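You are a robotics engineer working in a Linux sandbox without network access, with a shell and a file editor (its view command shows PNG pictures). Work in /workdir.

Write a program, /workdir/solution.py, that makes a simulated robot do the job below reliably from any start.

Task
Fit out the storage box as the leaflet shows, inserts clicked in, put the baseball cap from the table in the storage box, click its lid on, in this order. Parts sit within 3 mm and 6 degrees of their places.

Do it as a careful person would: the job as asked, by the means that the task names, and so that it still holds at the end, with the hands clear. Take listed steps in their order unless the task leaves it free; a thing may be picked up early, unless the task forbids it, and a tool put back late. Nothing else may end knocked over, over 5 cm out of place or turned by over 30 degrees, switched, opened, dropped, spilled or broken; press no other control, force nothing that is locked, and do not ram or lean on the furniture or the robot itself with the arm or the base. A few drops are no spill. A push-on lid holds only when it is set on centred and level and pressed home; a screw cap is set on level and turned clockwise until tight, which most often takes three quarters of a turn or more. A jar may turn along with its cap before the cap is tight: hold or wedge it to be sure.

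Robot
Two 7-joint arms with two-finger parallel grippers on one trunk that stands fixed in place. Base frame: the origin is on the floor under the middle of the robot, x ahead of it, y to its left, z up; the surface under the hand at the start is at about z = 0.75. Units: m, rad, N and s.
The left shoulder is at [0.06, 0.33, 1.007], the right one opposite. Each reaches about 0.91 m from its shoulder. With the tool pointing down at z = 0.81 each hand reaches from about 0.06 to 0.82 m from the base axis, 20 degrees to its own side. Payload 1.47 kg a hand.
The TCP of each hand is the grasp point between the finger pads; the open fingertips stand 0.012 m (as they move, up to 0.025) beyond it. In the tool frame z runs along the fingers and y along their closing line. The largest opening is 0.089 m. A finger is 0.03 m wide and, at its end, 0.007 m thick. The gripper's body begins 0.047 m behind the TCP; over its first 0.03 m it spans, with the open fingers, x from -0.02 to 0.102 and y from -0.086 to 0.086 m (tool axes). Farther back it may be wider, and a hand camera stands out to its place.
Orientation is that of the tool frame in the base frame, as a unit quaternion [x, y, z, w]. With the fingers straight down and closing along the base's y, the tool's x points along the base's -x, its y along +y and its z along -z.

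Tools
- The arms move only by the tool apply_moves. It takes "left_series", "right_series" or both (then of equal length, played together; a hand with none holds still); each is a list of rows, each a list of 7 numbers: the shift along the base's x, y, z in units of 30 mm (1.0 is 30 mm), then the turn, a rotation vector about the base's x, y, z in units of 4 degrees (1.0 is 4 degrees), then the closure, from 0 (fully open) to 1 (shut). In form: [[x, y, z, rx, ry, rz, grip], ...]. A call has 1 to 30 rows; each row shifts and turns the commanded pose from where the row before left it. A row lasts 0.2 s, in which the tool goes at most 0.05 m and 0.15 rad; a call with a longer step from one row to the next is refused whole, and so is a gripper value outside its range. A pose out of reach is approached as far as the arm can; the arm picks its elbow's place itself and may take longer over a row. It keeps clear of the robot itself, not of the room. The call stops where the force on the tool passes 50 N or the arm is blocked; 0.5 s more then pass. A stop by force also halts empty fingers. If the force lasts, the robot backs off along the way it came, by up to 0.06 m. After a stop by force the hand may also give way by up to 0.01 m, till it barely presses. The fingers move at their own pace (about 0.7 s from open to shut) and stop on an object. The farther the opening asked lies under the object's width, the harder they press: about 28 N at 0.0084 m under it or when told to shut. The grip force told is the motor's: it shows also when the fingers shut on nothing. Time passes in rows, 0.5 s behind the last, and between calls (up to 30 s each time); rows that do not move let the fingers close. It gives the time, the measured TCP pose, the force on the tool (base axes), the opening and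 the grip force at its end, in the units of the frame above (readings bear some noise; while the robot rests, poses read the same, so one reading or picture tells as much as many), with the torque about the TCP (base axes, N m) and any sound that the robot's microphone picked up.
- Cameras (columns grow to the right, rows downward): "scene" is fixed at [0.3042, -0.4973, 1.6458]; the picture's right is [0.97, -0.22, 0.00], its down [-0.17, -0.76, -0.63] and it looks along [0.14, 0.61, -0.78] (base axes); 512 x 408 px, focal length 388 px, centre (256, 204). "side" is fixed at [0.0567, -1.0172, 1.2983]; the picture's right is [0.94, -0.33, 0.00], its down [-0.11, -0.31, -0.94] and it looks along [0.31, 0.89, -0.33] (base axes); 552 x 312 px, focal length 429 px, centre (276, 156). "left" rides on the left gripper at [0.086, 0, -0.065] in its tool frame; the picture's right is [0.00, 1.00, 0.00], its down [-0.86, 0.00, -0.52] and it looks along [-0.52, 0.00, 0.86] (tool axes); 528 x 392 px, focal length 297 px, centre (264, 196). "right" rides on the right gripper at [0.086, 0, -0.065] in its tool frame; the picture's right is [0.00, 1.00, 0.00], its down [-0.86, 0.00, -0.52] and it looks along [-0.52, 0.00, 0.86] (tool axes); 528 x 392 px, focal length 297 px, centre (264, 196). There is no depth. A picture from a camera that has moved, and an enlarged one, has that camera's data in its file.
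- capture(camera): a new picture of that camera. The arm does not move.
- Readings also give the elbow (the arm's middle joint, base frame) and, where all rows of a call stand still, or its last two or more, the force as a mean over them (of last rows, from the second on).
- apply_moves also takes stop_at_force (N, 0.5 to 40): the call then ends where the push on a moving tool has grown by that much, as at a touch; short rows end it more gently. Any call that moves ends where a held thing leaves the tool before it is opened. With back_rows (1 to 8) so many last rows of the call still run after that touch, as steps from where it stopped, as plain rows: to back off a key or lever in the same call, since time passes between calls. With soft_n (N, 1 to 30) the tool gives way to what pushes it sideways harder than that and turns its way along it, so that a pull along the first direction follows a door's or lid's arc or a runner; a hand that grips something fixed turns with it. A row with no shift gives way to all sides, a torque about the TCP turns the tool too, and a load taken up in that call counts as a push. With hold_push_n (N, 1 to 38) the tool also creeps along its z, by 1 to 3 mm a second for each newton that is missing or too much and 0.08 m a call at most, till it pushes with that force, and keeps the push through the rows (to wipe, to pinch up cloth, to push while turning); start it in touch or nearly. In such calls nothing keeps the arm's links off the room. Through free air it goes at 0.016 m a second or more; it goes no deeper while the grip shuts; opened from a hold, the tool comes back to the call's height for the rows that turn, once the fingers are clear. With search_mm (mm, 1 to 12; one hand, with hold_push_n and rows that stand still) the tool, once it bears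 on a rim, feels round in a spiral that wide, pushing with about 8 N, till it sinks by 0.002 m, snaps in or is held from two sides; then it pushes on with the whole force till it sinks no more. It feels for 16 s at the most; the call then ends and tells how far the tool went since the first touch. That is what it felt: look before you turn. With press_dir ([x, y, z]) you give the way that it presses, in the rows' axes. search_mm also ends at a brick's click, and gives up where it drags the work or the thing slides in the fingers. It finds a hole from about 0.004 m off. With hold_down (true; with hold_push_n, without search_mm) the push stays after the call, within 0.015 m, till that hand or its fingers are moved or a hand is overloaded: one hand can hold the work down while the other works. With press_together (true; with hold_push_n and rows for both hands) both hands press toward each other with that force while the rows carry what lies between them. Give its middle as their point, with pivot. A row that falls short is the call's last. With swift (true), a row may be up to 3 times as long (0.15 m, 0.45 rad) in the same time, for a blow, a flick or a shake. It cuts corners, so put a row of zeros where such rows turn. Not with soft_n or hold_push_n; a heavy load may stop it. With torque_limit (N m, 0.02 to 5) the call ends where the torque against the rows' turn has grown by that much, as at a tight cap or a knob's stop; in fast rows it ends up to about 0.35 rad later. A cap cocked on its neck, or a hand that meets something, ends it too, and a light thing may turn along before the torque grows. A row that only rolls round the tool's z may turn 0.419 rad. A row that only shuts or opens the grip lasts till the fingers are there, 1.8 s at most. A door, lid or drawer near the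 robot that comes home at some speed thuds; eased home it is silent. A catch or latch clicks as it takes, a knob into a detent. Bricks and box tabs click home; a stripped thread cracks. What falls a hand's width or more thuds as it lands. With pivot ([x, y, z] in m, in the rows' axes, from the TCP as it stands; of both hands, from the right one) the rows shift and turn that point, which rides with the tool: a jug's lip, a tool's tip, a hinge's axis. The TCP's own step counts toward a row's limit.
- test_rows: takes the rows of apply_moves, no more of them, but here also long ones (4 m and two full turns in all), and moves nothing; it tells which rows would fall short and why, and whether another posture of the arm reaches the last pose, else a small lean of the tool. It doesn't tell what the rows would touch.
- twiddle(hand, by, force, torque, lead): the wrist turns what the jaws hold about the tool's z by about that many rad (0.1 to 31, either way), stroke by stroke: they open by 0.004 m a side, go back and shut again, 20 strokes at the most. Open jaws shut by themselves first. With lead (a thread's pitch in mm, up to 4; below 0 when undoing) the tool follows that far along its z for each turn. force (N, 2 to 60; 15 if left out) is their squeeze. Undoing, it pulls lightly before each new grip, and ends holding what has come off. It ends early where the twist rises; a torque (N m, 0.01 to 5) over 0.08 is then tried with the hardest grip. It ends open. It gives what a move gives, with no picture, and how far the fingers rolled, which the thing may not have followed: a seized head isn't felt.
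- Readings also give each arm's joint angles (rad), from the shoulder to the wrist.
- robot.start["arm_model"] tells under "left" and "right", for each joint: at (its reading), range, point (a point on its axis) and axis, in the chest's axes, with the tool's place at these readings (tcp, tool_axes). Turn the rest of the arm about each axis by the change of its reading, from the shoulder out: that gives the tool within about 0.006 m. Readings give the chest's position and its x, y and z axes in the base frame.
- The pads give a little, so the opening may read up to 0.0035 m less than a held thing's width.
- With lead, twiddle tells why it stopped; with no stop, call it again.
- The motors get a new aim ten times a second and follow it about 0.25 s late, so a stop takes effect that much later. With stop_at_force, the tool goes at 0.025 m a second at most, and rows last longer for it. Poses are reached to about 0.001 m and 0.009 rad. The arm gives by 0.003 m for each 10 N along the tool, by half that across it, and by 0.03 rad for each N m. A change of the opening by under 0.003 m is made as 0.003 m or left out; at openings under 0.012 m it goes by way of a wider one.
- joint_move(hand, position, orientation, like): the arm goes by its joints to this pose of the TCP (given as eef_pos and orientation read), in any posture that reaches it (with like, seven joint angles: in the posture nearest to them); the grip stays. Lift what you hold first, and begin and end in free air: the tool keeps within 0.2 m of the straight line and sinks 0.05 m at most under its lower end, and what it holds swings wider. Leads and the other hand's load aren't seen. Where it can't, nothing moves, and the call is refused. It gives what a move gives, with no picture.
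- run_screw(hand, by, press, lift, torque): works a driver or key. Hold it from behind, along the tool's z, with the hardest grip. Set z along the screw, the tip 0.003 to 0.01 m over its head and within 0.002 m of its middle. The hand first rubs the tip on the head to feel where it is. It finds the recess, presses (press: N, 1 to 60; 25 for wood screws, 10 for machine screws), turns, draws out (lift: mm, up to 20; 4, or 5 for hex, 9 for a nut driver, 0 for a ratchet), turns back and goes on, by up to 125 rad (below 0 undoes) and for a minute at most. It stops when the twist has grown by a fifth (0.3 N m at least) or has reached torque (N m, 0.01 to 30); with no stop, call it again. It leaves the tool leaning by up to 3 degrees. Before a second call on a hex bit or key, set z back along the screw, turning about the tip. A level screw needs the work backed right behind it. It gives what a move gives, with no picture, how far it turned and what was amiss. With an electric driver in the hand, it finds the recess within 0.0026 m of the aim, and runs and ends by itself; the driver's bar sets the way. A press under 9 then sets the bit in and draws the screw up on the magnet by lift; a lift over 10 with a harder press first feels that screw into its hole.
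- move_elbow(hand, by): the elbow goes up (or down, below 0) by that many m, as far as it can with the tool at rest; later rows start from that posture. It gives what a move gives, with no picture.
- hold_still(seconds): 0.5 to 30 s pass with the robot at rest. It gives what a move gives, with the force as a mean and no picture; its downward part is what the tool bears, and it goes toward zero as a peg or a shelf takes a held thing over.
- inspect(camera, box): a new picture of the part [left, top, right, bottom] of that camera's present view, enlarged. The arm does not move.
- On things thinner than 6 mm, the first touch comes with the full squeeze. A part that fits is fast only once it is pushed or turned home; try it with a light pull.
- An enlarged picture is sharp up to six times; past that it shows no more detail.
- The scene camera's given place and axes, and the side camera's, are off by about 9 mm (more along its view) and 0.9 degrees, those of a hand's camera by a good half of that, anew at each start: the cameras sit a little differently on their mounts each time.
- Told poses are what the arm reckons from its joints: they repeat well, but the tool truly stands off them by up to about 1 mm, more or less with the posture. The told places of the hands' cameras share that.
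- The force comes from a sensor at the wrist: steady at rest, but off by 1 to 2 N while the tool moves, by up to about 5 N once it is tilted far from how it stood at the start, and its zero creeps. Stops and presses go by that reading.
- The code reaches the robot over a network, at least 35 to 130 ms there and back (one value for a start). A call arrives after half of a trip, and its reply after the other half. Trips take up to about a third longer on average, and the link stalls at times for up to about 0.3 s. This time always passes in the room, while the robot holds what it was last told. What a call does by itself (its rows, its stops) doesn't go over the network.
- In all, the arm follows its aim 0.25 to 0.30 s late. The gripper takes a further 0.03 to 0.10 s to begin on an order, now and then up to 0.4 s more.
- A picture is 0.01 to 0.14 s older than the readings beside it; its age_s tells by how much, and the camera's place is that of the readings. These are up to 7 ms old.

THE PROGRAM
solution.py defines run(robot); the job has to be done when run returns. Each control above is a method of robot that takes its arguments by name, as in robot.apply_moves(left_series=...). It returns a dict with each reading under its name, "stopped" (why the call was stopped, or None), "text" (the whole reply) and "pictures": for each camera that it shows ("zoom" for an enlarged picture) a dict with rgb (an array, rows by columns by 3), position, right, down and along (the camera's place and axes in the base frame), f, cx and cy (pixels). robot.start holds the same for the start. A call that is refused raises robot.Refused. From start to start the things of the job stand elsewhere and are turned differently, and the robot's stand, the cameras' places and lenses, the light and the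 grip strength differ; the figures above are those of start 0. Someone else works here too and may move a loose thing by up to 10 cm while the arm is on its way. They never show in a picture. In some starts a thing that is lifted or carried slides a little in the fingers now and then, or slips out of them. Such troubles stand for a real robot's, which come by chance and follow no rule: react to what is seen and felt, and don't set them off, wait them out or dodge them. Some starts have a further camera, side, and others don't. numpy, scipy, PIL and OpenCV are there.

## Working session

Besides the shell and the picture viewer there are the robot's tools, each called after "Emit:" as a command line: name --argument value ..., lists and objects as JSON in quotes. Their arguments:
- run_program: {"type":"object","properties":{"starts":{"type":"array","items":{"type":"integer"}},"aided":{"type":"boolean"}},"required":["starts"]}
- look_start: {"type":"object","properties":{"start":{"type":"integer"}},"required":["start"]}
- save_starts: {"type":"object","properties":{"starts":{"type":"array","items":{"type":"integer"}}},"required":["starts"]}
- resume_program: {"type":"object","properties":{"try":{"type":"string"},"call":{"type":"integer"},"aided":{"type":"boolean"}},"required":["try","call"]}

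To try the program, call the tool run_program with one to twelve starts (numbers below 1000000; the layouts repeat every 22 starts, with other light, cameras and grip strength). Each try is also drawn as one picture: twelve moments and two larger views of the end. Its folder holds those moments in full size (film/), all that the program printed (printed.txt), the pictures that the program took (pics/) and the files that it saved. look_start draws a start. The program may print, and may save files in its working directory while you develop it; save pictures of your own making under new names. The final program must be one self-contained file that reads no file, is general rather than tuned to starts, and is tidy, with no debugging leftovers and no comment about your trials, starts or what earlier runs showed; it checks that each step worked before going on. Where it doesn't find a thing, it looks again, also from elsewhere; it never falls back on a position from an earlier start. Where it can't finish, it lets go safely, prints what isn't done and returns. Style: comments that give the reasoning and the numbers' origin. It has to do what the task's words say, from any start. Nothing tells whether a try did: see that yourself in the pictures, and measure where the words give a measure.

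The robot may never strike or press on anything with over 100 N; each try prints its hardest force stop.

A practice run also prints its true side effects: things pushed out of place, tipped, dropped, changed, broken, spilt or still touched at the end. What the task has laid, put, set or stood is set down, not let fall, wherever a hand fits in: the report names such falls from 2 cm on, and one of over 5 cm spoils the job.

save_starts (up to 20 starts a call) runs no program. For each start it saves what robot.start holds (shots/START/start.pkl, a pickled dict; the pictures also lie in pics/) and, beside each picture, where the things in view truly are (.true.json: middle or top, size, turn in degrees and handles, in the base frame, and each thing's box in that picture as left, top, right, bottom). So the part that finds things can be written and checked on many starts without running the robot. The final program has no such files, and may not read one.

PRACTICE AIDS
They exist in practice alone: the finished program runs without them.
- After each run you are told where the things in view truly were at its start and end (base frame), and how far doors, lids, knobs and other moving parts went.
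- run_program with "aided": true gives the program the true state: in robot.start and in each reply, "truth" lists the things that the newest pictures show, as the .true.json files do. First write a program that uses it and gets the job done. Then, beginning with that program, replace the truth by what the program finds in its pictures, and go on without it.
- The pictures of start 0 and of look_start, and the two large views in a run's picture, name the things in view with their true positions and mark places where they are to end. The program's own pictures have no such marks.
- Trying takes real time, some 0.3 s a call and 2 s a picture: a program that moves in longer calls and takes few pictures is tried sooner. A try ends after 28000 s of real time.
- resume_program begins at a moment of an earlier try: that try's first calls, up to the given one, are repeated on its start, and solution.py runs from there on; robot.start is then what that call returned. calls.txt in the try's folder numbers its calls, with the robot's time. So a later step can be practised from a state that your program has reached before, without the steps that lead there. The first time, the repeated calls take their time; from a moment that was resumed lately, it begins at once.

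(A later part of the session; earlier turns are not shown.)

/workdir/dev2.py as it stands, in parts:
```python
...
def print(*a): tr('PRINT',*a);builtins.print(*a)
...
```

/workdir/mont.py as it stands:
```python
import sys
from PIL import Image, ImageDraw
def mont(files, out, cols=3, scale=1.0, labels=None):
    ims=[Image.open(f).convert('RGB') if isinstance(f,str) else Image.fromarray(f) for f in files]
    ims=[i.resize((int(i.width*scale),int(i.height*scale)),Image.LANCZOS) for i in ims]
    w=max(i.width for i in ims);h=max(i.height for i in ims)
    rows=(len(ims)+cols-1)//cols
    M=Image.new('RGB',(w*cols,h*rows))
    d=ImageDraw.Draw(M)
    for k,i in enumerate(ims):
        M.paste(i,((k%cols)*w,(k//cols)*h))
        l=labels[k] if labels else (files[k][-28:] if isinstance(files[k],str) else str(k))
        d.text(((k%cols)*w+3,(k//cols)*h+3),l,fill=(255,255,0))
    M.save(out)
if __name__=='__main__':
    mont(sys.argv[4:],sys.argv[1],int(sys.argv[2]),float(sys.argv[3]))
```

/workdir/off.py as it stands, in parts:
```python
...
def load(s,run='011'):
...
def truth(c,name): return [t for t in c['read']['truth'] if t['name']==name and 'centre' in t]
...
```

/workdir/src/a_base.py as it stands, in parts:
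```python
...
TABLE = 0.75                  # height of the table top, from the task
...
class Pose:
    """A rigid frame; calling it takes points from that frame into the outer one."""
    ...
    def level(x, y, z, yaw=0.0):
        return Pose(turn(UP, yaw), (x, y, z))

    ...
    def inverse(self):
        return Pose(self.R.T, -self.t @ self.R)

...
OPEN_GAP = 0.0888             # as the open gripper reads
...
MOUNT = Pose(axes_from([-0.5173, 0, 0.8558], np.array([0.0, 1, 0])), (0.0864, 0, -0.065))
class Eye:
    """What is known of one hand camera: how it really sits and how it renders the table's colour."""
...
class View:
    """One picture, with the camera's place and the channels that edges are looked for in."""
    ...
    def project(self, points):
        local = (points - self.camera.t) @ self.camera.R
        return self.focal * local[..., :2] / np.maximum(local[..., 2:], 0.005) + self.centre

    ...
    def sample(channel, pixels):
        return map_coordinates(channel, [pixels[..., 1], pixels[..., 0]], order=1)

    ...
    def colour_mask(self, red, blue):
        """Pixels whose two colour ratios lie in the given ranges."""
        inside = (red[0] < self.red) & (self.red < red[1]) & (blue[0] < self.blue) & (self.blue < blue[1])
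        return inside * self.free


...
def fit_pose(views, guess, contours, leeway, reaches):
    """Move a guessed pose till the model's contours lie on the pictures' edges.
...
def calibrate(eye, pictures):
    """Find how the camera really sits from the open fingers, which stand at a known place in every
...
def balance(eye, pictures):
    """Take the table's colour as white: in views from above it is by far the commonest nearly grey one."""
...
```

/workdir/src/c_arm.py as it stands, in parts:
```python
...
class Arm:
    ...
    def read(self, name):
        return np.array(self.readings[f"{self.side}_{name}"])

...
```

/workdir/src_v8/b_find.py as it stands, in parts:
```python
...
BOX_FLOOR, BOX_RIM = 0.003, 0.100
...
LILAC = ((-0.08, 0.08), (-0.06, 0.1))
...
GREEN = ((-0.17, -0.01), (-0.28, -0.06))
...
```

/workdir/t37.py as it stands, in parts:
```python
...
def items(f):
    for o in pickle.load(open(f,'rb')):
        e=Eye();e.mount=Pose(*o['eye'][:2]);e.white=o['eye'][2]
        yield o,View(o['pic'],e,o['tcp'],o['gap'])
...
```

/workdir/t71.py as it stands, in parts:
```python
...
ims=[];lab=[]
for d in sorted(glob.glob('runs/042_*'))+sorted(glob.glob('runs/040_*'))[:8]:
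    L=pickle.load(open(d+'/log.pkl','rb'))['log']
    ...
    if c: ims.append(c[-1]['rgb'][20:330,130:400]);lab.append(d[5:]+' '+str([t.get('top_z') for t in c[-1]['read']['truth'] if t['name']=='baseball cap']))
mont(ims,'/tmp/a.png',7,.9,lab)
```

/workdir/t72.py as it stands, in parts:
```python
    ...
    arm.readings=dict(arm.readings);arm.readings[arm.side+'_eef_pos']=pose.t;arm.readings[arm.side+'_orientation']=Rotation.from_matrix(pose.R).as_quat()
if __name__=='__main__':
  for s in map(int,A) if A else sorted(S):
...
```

```bash
cd /workdir; cat > t73.py <<'E'
exec(open('off.py').read())
import sys
def off2(view, support, axis):
    cell, shifts = 0.00025, np.arange(-0.006, 0.0061, 0.00025)
    extra=0.067*axis;half=(0.12,0.06)[axis]
    widths, lengths, score = np.arange(0.087, 0.127, cell), np.linspace(-half, half, 121), 0
    for side in (-1, 1):
        xy=[side * (widths[:, None]+extra), lengths][::1-2*axis]
        points = np.stack(np.broadcast_arrays(*xy, 0.0965 - BOX_FLOOR), -1)
        pixels = view.project(support(points))
        grey = view.sample(np.log(view.grey + 10), pixels)
        seen = (view.sample(view.free, pixels) > 0.99).all(axis=0)
        profile = (np.clip(grey - gaussian_filter1d(grey, 14, axis=0), -0.04, 0.04) * seen).mean(axis=1)
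        slope, bright = gaussian_filter1d(profile, 5, order=1), gaussian_filter1d(profile, 3)
        for width, response in ((0.1030, np.abs(slope)), (0.1108, 0.12 * bright), (0.1128, -slope)):
            score = score + np.interp(width + side * shifts, widths, response)
    return shifts[score.argmax()]
out=[]
for d in sorted(glob.glob('runs/04[012]_*')):
    D=pickle.load(open(d+'/log.pkl','rb'))['log'];last=[x for x in D if x['cam']=='left'][-1]['eye']
    cs=[c for c in D if 'cap_inside' in c['tag']][:1]+[c for c in D if c['tag']=='centre_support'][-1:]
    o=d[5:]
    for c in cs:
        e=Eye();e.mount=Pose(*last[:2]);e.white=last[2];v=View(c,e,c['last']['left_eef_pos'],c['last']['left_finger_gap'])
        b=truth(c,'storage box');u=truth(c,'crown support')
        if not u:
            u=[t for x in D if x['call']<c['call'] for t in truth(x,'crown support')][-1:]
        if not b or not u: continue
        g=Pose.level(*u[0]['centre'][:2],TABLE+BOX_FLOOR,u[0]['yaw'])
        p,sh,n=fit_pose([v],g,support_contours,[0.003,0.003,0.001,0.2,0.2,1],(8,4,2,2));p=Pose.level(*p.t,p.yaw)
        tt=g.inverse()(np.array(b[0]['centre']))[:2]*1e3
        o+=' | %s sh%.2f n%d pos%s true %s meas %.1f %.1f'%(c['tag'][-6:],sh,n,g.inverse()(p.t)[:2].round(4)*1e3,tt.round(0),off2(v,p,0)*1e3,off2(v,p,1)*1e3)
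        out.append((d,c['tag'],c['rgb'],v.camera.R,v.camera.t,p.R,p.t,tt))
    print(o,flush=True)
E
python3 t73.py
```

```text
040_start24
040_start26
040_start28
040_start30
040_start31
040_start32
040_start34
040_start36
040_start38
040_start40
040_start42
040_start43
041_start27
041_start29
041_start31
041_start33
041_start35
041_start37
041_start39
041_start41
041_start43
041_start44
041_start45
041_start47
042_start49 | ook_at sh0.77 n151 pos[1.3 0.7] true [ 0. -1.] meas 0.0 -5.2 | upport sh0.79 n154 pos[0.1 0.8] true [-1. -1.] meas 0.3 -6.0
042_start50 | ook_at sh0.72 n141 pos[1.2 0.8] true [-2.  0.] meas -2.0 0.3 | upport sh0.80 n157 pos[0.8 0.4] true [-2.  0.] meas -1.5 -6.0
042_start53 | ook_at sh0.68 n133 pos[0.4 1. ] true [-0.  1.] meas 0.8 0.8 | upport sh0.79 n155 pos[0.3 1.1] true [-0.  1.] meas 0.5 -6.0
042_start54 | ook_at sh0.68 n133 pos[0.4 0.5] true [ 1. -0.] meas 1.5 0.5 | upport sh0.79 n154 pos[-0.1  0.3] true [ 1. -0.] meas 1.5 -6.0
042_start55 | ook_at sh0.70 n138 pos[0.6 0.7] true [-1.  1.] meas 0.3 -3.7 | upport sh0.79 n154 pos[0.4 0.7] true [-1.  1.] meas 0.5 -6.0
042_start56 | ook_at sh0.72 n142 pos[1.7 1.2] true [-0. -2.] meas 0.0 -4.7 | upport sh0.81 n159 pos[1.3 1.1] true [-0. -2.] meas 0.3 -6.0
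042_start57 | ook_at sh0.78 n152 pos[1.5 0.4] true [-0. -1.] meas 0.3 -5.2 | upport sh0.82 n160 pos[1.2 0.8] true [-0. -1.] meas 0.5 -6.0
042_start59 | ook_at sh0.67 n131 pos[1.6 0.4] true [ 1. -0.] meas 0.8 0.3 | upport sh0.80 n156 pos[1.2 0.4] true [ 1. -0.] meas 1.0 -6.0
042_start61 | ook_at sh0.71 n139 pos[0.4 0. ] true [0. 0.] meas 0.8 -4.2 | upport sh0.77 n150 pos[0.5 0.1] true [0. 0.] meas 0.8 -6.0
042_start63 | ook_at sh0.68 n134 pos[1.7 0.1] true [0. 0.] meas -0.2 0.0 | upport sh0.80 n157 pos[ 1.2 -0.1] true [0. 0.] meas -0.5 -6.0
042_start64 | ook_at sh0.70 n137 pos[ 0.1 -0.2] true [-0. -1.] meas 1.0 -4.5 | upport sh0.79 n154 pos[ 0.  -0.2] true [-0. -1.] meas 0.8 -6.0
042_start65 | ook_at sh0.67 n132 pos[0.4 1.5] true [0. 0.] meas 0.3 0.8 | upport sh0.78 n153 pos[0.4 1.7] true [0. 0.] meas 0.3 -6.0
```

```bash
cd /workdir; cat > t74.py <<'E'
exec(open('off.py').read())
import os
if not os.path.exists('ends.pkl'):
  out=[]
  for d in sorted(glob.glob('runs/042_*')):
    D=pickle.load(open(d+'/log.pkl','rb'))['log'];last=[x for x in D if x['cam']=='left'][-1]['eye']
    c=[c for c in D if 'cap_inside' in c['tag']][0]
    b=truth(c,'storage box');u=[t for x in D if x['call']<=c['call'] for t in truth(x,'crown support')][-1]
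    out.append(({k:v for k,v in c.items() if k!='read'},last,b[0],u))
  pickle.dump(out,open('ends.pkl','wb'))
out=pickle.load(open('ends.pkl','rb'));V=[]
for c,last,b,u in out:
    e=Eye();e.mount=Pose(*last[:2]);e.white=last[2];v=View(c,e,c['last']['left_eef_pos'],c['last']['left_finger_gap'])
    g=Pose.level(*u['centre'][:2],TABLE+BOX_FLOOR,u['yaw'])
    p,sh,n=fit_pose([v],g,support_contours,[0.003,0.003,0.001,0.2,0.2,1],(8,4,2,2));p=Pose.level(*p.t,p.yaw)
    V.append((v,p,g.inverse()(np.array(b['centre']))[:2]))
if __name__=='__main__':
  im=np.full((900,1600,3),255,np.uint8)
  for j,(axis,side) in enumerate(product((0,1),(-1,1))):
    for k,(v,p,tt) in enumerate(V):
        widths=np.arange(0.087,0.127,.00025);half=(.12,.06)[axis];lengths=np.linspace(-half,half,121)
        xy=[side*(widths[:,None]+.067*axis)+tt[axis],lengths][::1-2*axis]
        px=v.project(p(np.stack(np.broadcast_arrays(*xy,0.0935),-1)));grey=v.sample(np.log(v.grey+10),px);seen=(v.sample(v.free,px)>.99).all(axis=0)
        prof=(np.clip(grey-gaussian_filter1d(grey,14,axis=0),-.04,.04)*seen).mean(axis=1)
        cv2.polylines(im,[np.int32(np.c_[j*400+(widths-.087)*1e4,50+k*72-prof*1500])],False,(0,0,200),1);cv2.putText(im,'%d'%seen.sum(),(j*400,40+k*72),0,.4,(0,0,0))
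    for w in(.103,.1108,.1128): cv2.line(im,(int(j*400+(w-.087)*1e4),0),(int(j*400+(w-.087)*1e4),900),(255,150,150))
  cv2.imwrite('/tmp/a.png',im[...,::-1])
E
python3 t74.py
```

```text
(no output)
```

View /tmp/a.png

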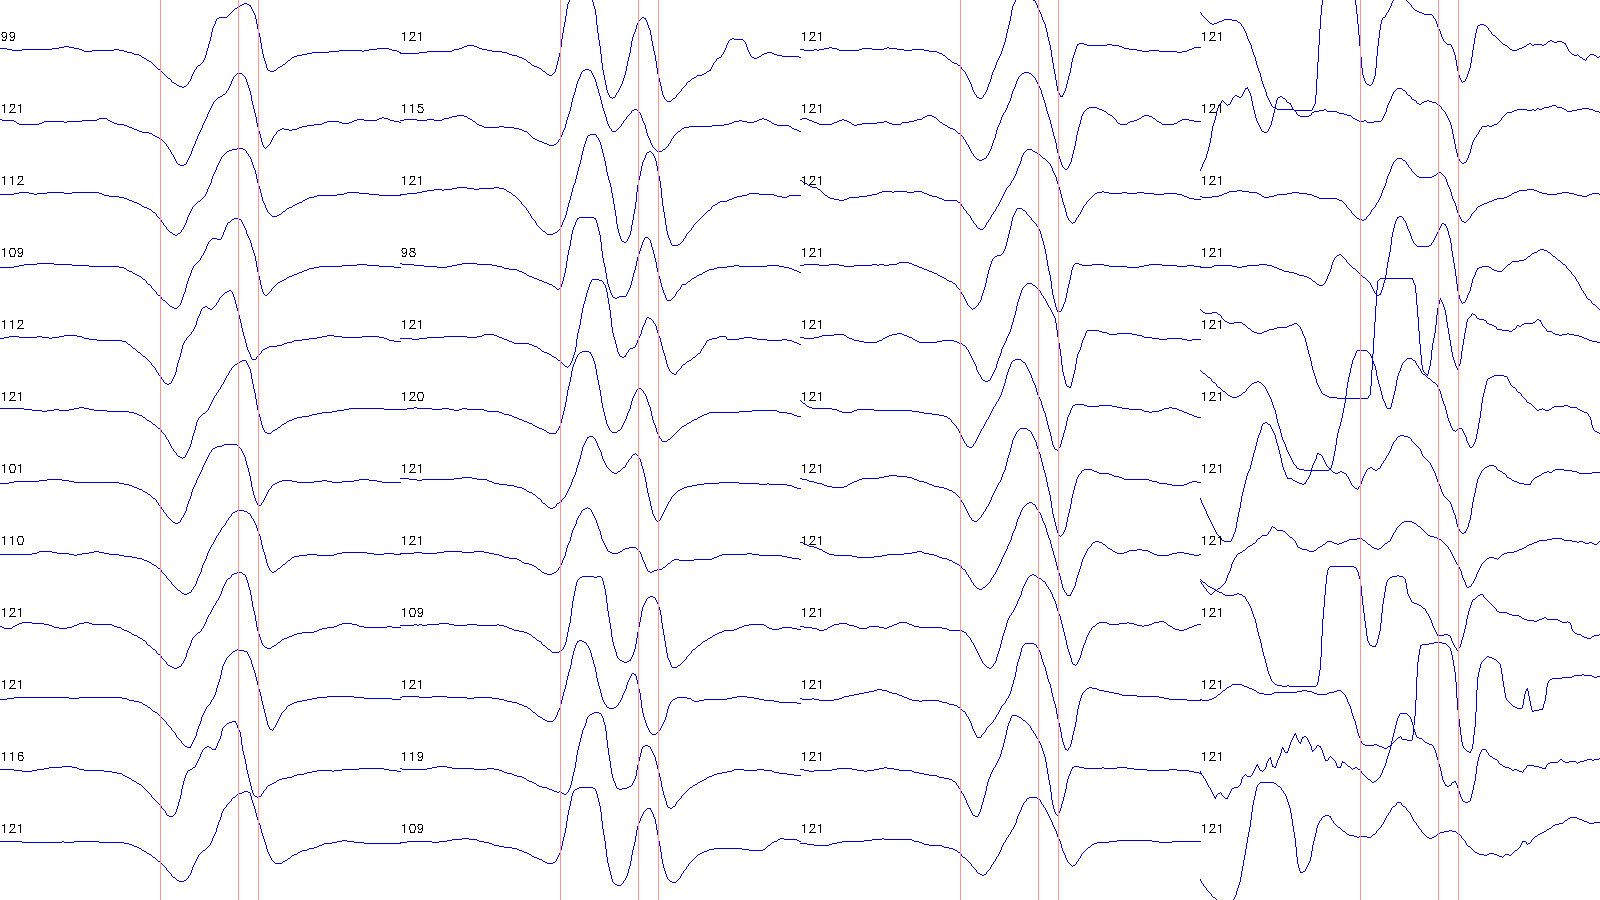

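```bash
cd /workdir; sed -n 1,36p src/a_base.py; sed -n 165,310p src/a_base.py; cat runs/045_start108/pics/466_left.json
```

```text
"""Fit out the cap storage box, put the baseball cap in and click the lid on.

The leaflet's order: the blue crown support goes into the box, the brim rest onto its two near pegs,
a cedar ring onto each of its middle pegs and a drying capsule into each of its sockets. Then come the
cap and the lid.

Everything is measured with the hand cameras, by fitting the things' known outlines to the pictures' edges.
The fixed cameras are too far off for the 2 mm that a peg allows, and the clear box hardly shows in them.
The left arm does all work in the box; the right one passes on what the left can't reach. A part that lies
on its side or upside down is first set down turned. Each step is checked by sight, touch or click, and a
step that fails begins again with a fresh look.

Units are metres, degrees and newtons, in the base frame, unless a comment says otherwise.
"""
from contextlib import suppress
from functools import lru_cache, partial
from itertools import islice, product, takewhile

import cv2
import numpy as np
from scipy.ndimage import gaussian_filter1d, map_coordinates
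from scipy.spatial.transform import Rotation

MM = 0.001
UP = np.array([0.0, 0.0, 1.0])
TABLE = 0.75                  # height of the table top, from the task


class Trouble(Exception):
    """A step did not work out; the message says what was seen or felt."""


class Slip(Trouble):
    """What a hand held has left it."""



# ---------------------------------------------------------------- pictures

# The hand camera in the tool frame, from the robot's description.
MOUNT = Pose(axes_from([-0.5173, 0, 0.8558], np.array([0.0, 1, 0])), (0.0864, 0, -0.065))


class Eye:
    """What is known of one hand camera: how it really sits and how it renders the table's colour."""

    def __init__(self):
        self.mount = MOUNT
        self.white = np.zeros(2)


class View:
    """One picture, with the camera's place and the channels that edges are looked for in."""

    def __init__(self, picture, eye, tcp=(0, 0, 0), gap=OPEN_GAP):
        # The camera is placed from the TCP's reading, so that what it sees is in the terms the arm moves in.
        u, _, v = np.linalg.svd(np.c_[picture["right"], picture["down"], picture["along"]])
        self.tool = Pose(u @ v @ MOUNT.R.T, tcp)
        self.camera = self.tool * eye.mount
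        self.focal = picture["f"]
        self.centre = np.array([picture["cx"], picture["cy"]]) - 0.5
        self.rgb = picture["rgb"].astype(np.float32)
        self.grey = self.rgb.mean(axis=2)
        # Log ratios to green hardly change with shade; the table's own are taken as white.
        # The 4 counts keep the grain of dark pixels from passing for colour.
        log = np.log(cv2.GaussianBlur(self.rgb, (0, 0), 0.6) + 4)
        self.red = log[..., 0] - log[..., 1] - np.float32(eye.white[0])
        self.blue = log[..., 2] - log[..., 1] - np.float32(eye.white[1])
        # For placing an edge a channel has to be linear. This one is nil on the wood, whose red ratio lies
        # 0.1 over the table's, lit or shaded.
        self.warmth = self.rgb[..., 0] - np.float32(np.exp(eye.white[0] + 0.1)) * self.rgb[..., 1]
        hidden = np.zeros(self.grey.shape, np.uint8)
        for corners in block_corners(finger_blocks(gap)):
            outline = cv2.convexHull(np.round(self.project(self.tool(corners))).astype(np.int32))
            cv2.fillConvexPoly(hidden, outline, 1)
        self.free = 1 - cv2.dilate(hidden, np.ones((5, 5), np.uint8)).astype(np.float32)

    def project(self, points):
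        local = (points - self.camera.t) @ self.camera.R
        return self.focal * local[..., :2] / np.maximum(local[..., 2:], 0.005) + self.centre

    def ray(self, pixels):
        plane = (np.asarray(pixels, float) - self.centre) / self.focal
        return np.concatenate([plane, np.ones_like(plane[..., :1])], -1) @ self.camera.R.T

    def at_height(self, pixels, z):
        ray = self.ray(pixels)
        return self.camera.t + ray * (z - self.camera.t[2]) / ray[..., 2:]

    def pixel_size(self, point):
        return (point - self.camera.t) @ self.camera.R[:, 2] / self.focal

    @staticmethod
    def sample(channel, pixels):
        return map_coordinates(channel, [pixels[..., 1], pixels[..., 0]], order=1)

    def shows(self, points):
        """Which points lie in the picture and not behind a finger."""
        return self.sample(self.free, self.project(points)) > 0.99

    def colour_mask(self, red, blue):
        """Pixels whose two colour ratios lie in the given ranges."""
        inside = (red[0] < self.red) & (self.red < red[1]) & (blue[0] < self.blue) & (self.blue < blue[1])
        return inside * self.free


class Map:
    """A view redrawn as seen from straight above, true to scale at one height. Rows run along y.
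    All maps of a view cover the same ground."""

    def __init__(self, view, z, cell, reach=0.6):
        height, width = view.grey.shape
        rays = view.ray([[0, 0], [width, 0], [0, height], [width, height]])
        rays[:, 2] = np.minimum(rays[:, 2], -0.05)
        foot = view.camera.t[:2]
        spread = np.clip(rays[:, :2] * (TABLE - view.camera.t[2]) / rays[:, 2:], -reach, reach)
        self.origin, self.cell, self.z = foot + spread.min(axis=0), cell, z
        columns, rows = (np.ptp(spread, axis=0) / cell).astype(int)
        pixels = view.project(self.point(*np.meshgrid(np.arange(columns), np.arange(rows))))
        self.pixels = np.clip(pixels, -9, 9999).astype(np.float32)
        self.free = self.of(view.free) > 0.99

    def point(self, column, row):
        return np.stack([self.origin[0] + column * self.cell, self.origin[1] + row * self.cell,
                         np.full(np.shape(row), self.z)], -1)

    def of(self, channel):
        return cv2.remap(channel.astype(np.float32), self.pixels, None, cv2.INTER_LINEAR)

    def disc_mean(self, image, outer, inner=0.0):
        """Mean of a map over a disc, or over the band between two radii, round each cell."""
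        span = np.arange(-int(outer / self.cell), int(outer / self.cell) + 1) * self.cell
        radius = np.hypot(*np.meshgrid(span, span))
        kernel = ((radius <= outer) & (radius >= inner)).astype(np.float32)
        return cv2.filter2D(image.astype(np.float32), -1, kernel / kernel.sum(), borderType=cv2.BORDER_CONSTANT)

    def drawn(self, points, yaw, filled=False):
        """A kernel for filter2D that holds an outline (or all inside it), turned by yaw and summing to 1."""
        half = int(np.linalg.norm(points[:, :2], axis=1).max() / self.cell) + 2
        kernel = np.zeros((2 * half + 1, 2 * half + 1), np.uint8)
        corners = np.round(16 * ((points @ turn(UP, yaw).T)[:, :2] / self.cell + half)).astype(np.int32)
        if filled:
            cv2.fillPoly(kernel, [corners], 255, shift=4)
        else:
            cv2.polylines(kernel, [corners], True, 255, lineType=cv2.LINE_AA, shift=4)
        return kernel.astype(np.float32) / kernel.sum()

    def best_places(self, layers, yaws, most, filled=False):
        """Level poses at which outlines cover most of their maps, best first; layers are (map, outline) pairs."""
        best, best_yaw = np.full(self.free.shape, -1.0), np.zeros(self.free.shape)
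        for yaw in yaws:
            score = sum(cv2.filter2D(image, -1, self.drawn(points, yaw, filled), borderType=cv2.BORDER_CONSTANT)
                        for image, points in layers)
            best_yaw[score > best] = yaw
            best = np.maximum(best, score)
        return [Pose.level(*p, self.value(best_yaw, p)) for p in self.peaks(best, 1e-4, 0.015, most)]

    def value(self, image, point):
        """A map's value at a point; the nearest one, for a point off the map."""
        column, row = np.round((point[:2] - self.origin) / self.cell).astype(int)
        return image[np.clip(row, 0, image.shape[0] - 1), np.clip(column, 0, image.shape[1] - 1)]

    def blob(self, mask, near=(0, 0), radius=np.inf):
        """The middle of what a mask holds near a point, and the bearing of its longest extent."""
        points = self.point(*np.nonzero(mask > 0.5)[::-1])[:, :2]
        points = points[np.linalg.norm(points - near[:2], axis=1) < radius]
        return points.mean(axis=0), bearing(np.linalg.eigh(np.cov(points.T))[1][:, 1])

    def peaks(self, score, least, spacing, most=12):
        """Places of the highest scores over the least one, no nearer to each other than given."""
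        score, found = np.array(score, np.float32), []
        while len(found) < most:
            _, best, _, cell = cv2.minMaxLoc(score)
            if best < least:
                break
            found.append(self.point(*cell))
            cv2.circle(score, cell, int(spacing / self.cell), least - 1, -1)
        return found


# ---------------------------------------------------------------- fitting outlines

{"position": [0.5544, 0.4545, 1.1805], "right": [-0.0018, -1.0, 0.0003], "down": [-1.0, 0.0018, 0.0009], "along": [-0.0009, -0.0003, -1.0], "f": 296.6, "cx": 264.0, "cy": 196.0, "age_s": 0.125}
```

```bash
cd /workdir; cat >> off.py <<'E'
import json
from PIL import Image
def cleanpic(f):
    j=json.load(open(f[:-4]+'.json'));c={k:(np.array(v) if isinstance(v,list) else v) for k,v in j.items()};c['rgb']=np.array(Image.open(f).convert('RGB'));return c
_e={}
def cleanview(run,n,gap=None):
    "a View from a clean run's left picture"
    if run not in _e:
        ps=[cleanpic(f) for f in sorted(glob.glob(f'/workdir/runs/{run}/pics/*_left.png'))[1:3]];e=_e[run]=Eye();calibrate(e,ps);balance(e,ps)
    c=cleanpic(f'/workdir/runs/{run}/pics/{n:03d}_left.png');R=np.c_[c['right'],c['down'],c['along']]@MOUNT.R.T
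    return View(c,_e[run],c['position']-R@MOUNT.t,gap or OPEN_GAP)
E
cat > t75.py <<'E'
exec(open('off.py').read())
for run,n in(('045_start108',440),('045_start108',466),('045_start108',504),('045_start106',638),('045_start108',27)):
    v=cleanview(run,n);g=v.colour_mask(*GREEN)>0;ref=np.median(v.grey[g]);l=np.median(v.grey[v.colour_mask(*LILAC)>0])
    d=(v.grey<.42*ref)&(v.free>0)&(v.blue<.3)
    print(n,'cloth %.0f table %.0f'%(ref,l),'dark',d.sum(),np.percentile(v.grey[d]/ref,[10,50,90]),np.percentile(v.red[d],[5,50,95]),np.percentile(v.blue[d],[5,50,95]))
E
python3 t75.py
```

```text
440 cloth 95 table 73 dark 17273 [0.09 0.16 0.37] [-0.47 -0.04  0.1 ] [-0.2   0.06  0.27]
466 cloth 100 table 94 dark 10555 [0.14 0.28 0.39] [-0.25 -0.03  0.04] [-0.25  0.04  0.18]
504 cloth 82 table 84 dark 13028 [0.12 0.17 0.32] [-0.4  -0.05  0.07] [-0.2   0.06  0.25]
638 cloth 79 table 120 dark 3933 [0.18 0.32 0.4 ] [-0.4  -0.24  0.38] [-0.19  0.19  0.29]
27 cloth 97 table 75 dark 8971 [0.09 0.32 0.4 ] [-0.42 -0.03  0.22] [-0.34  0.    0.26]
```

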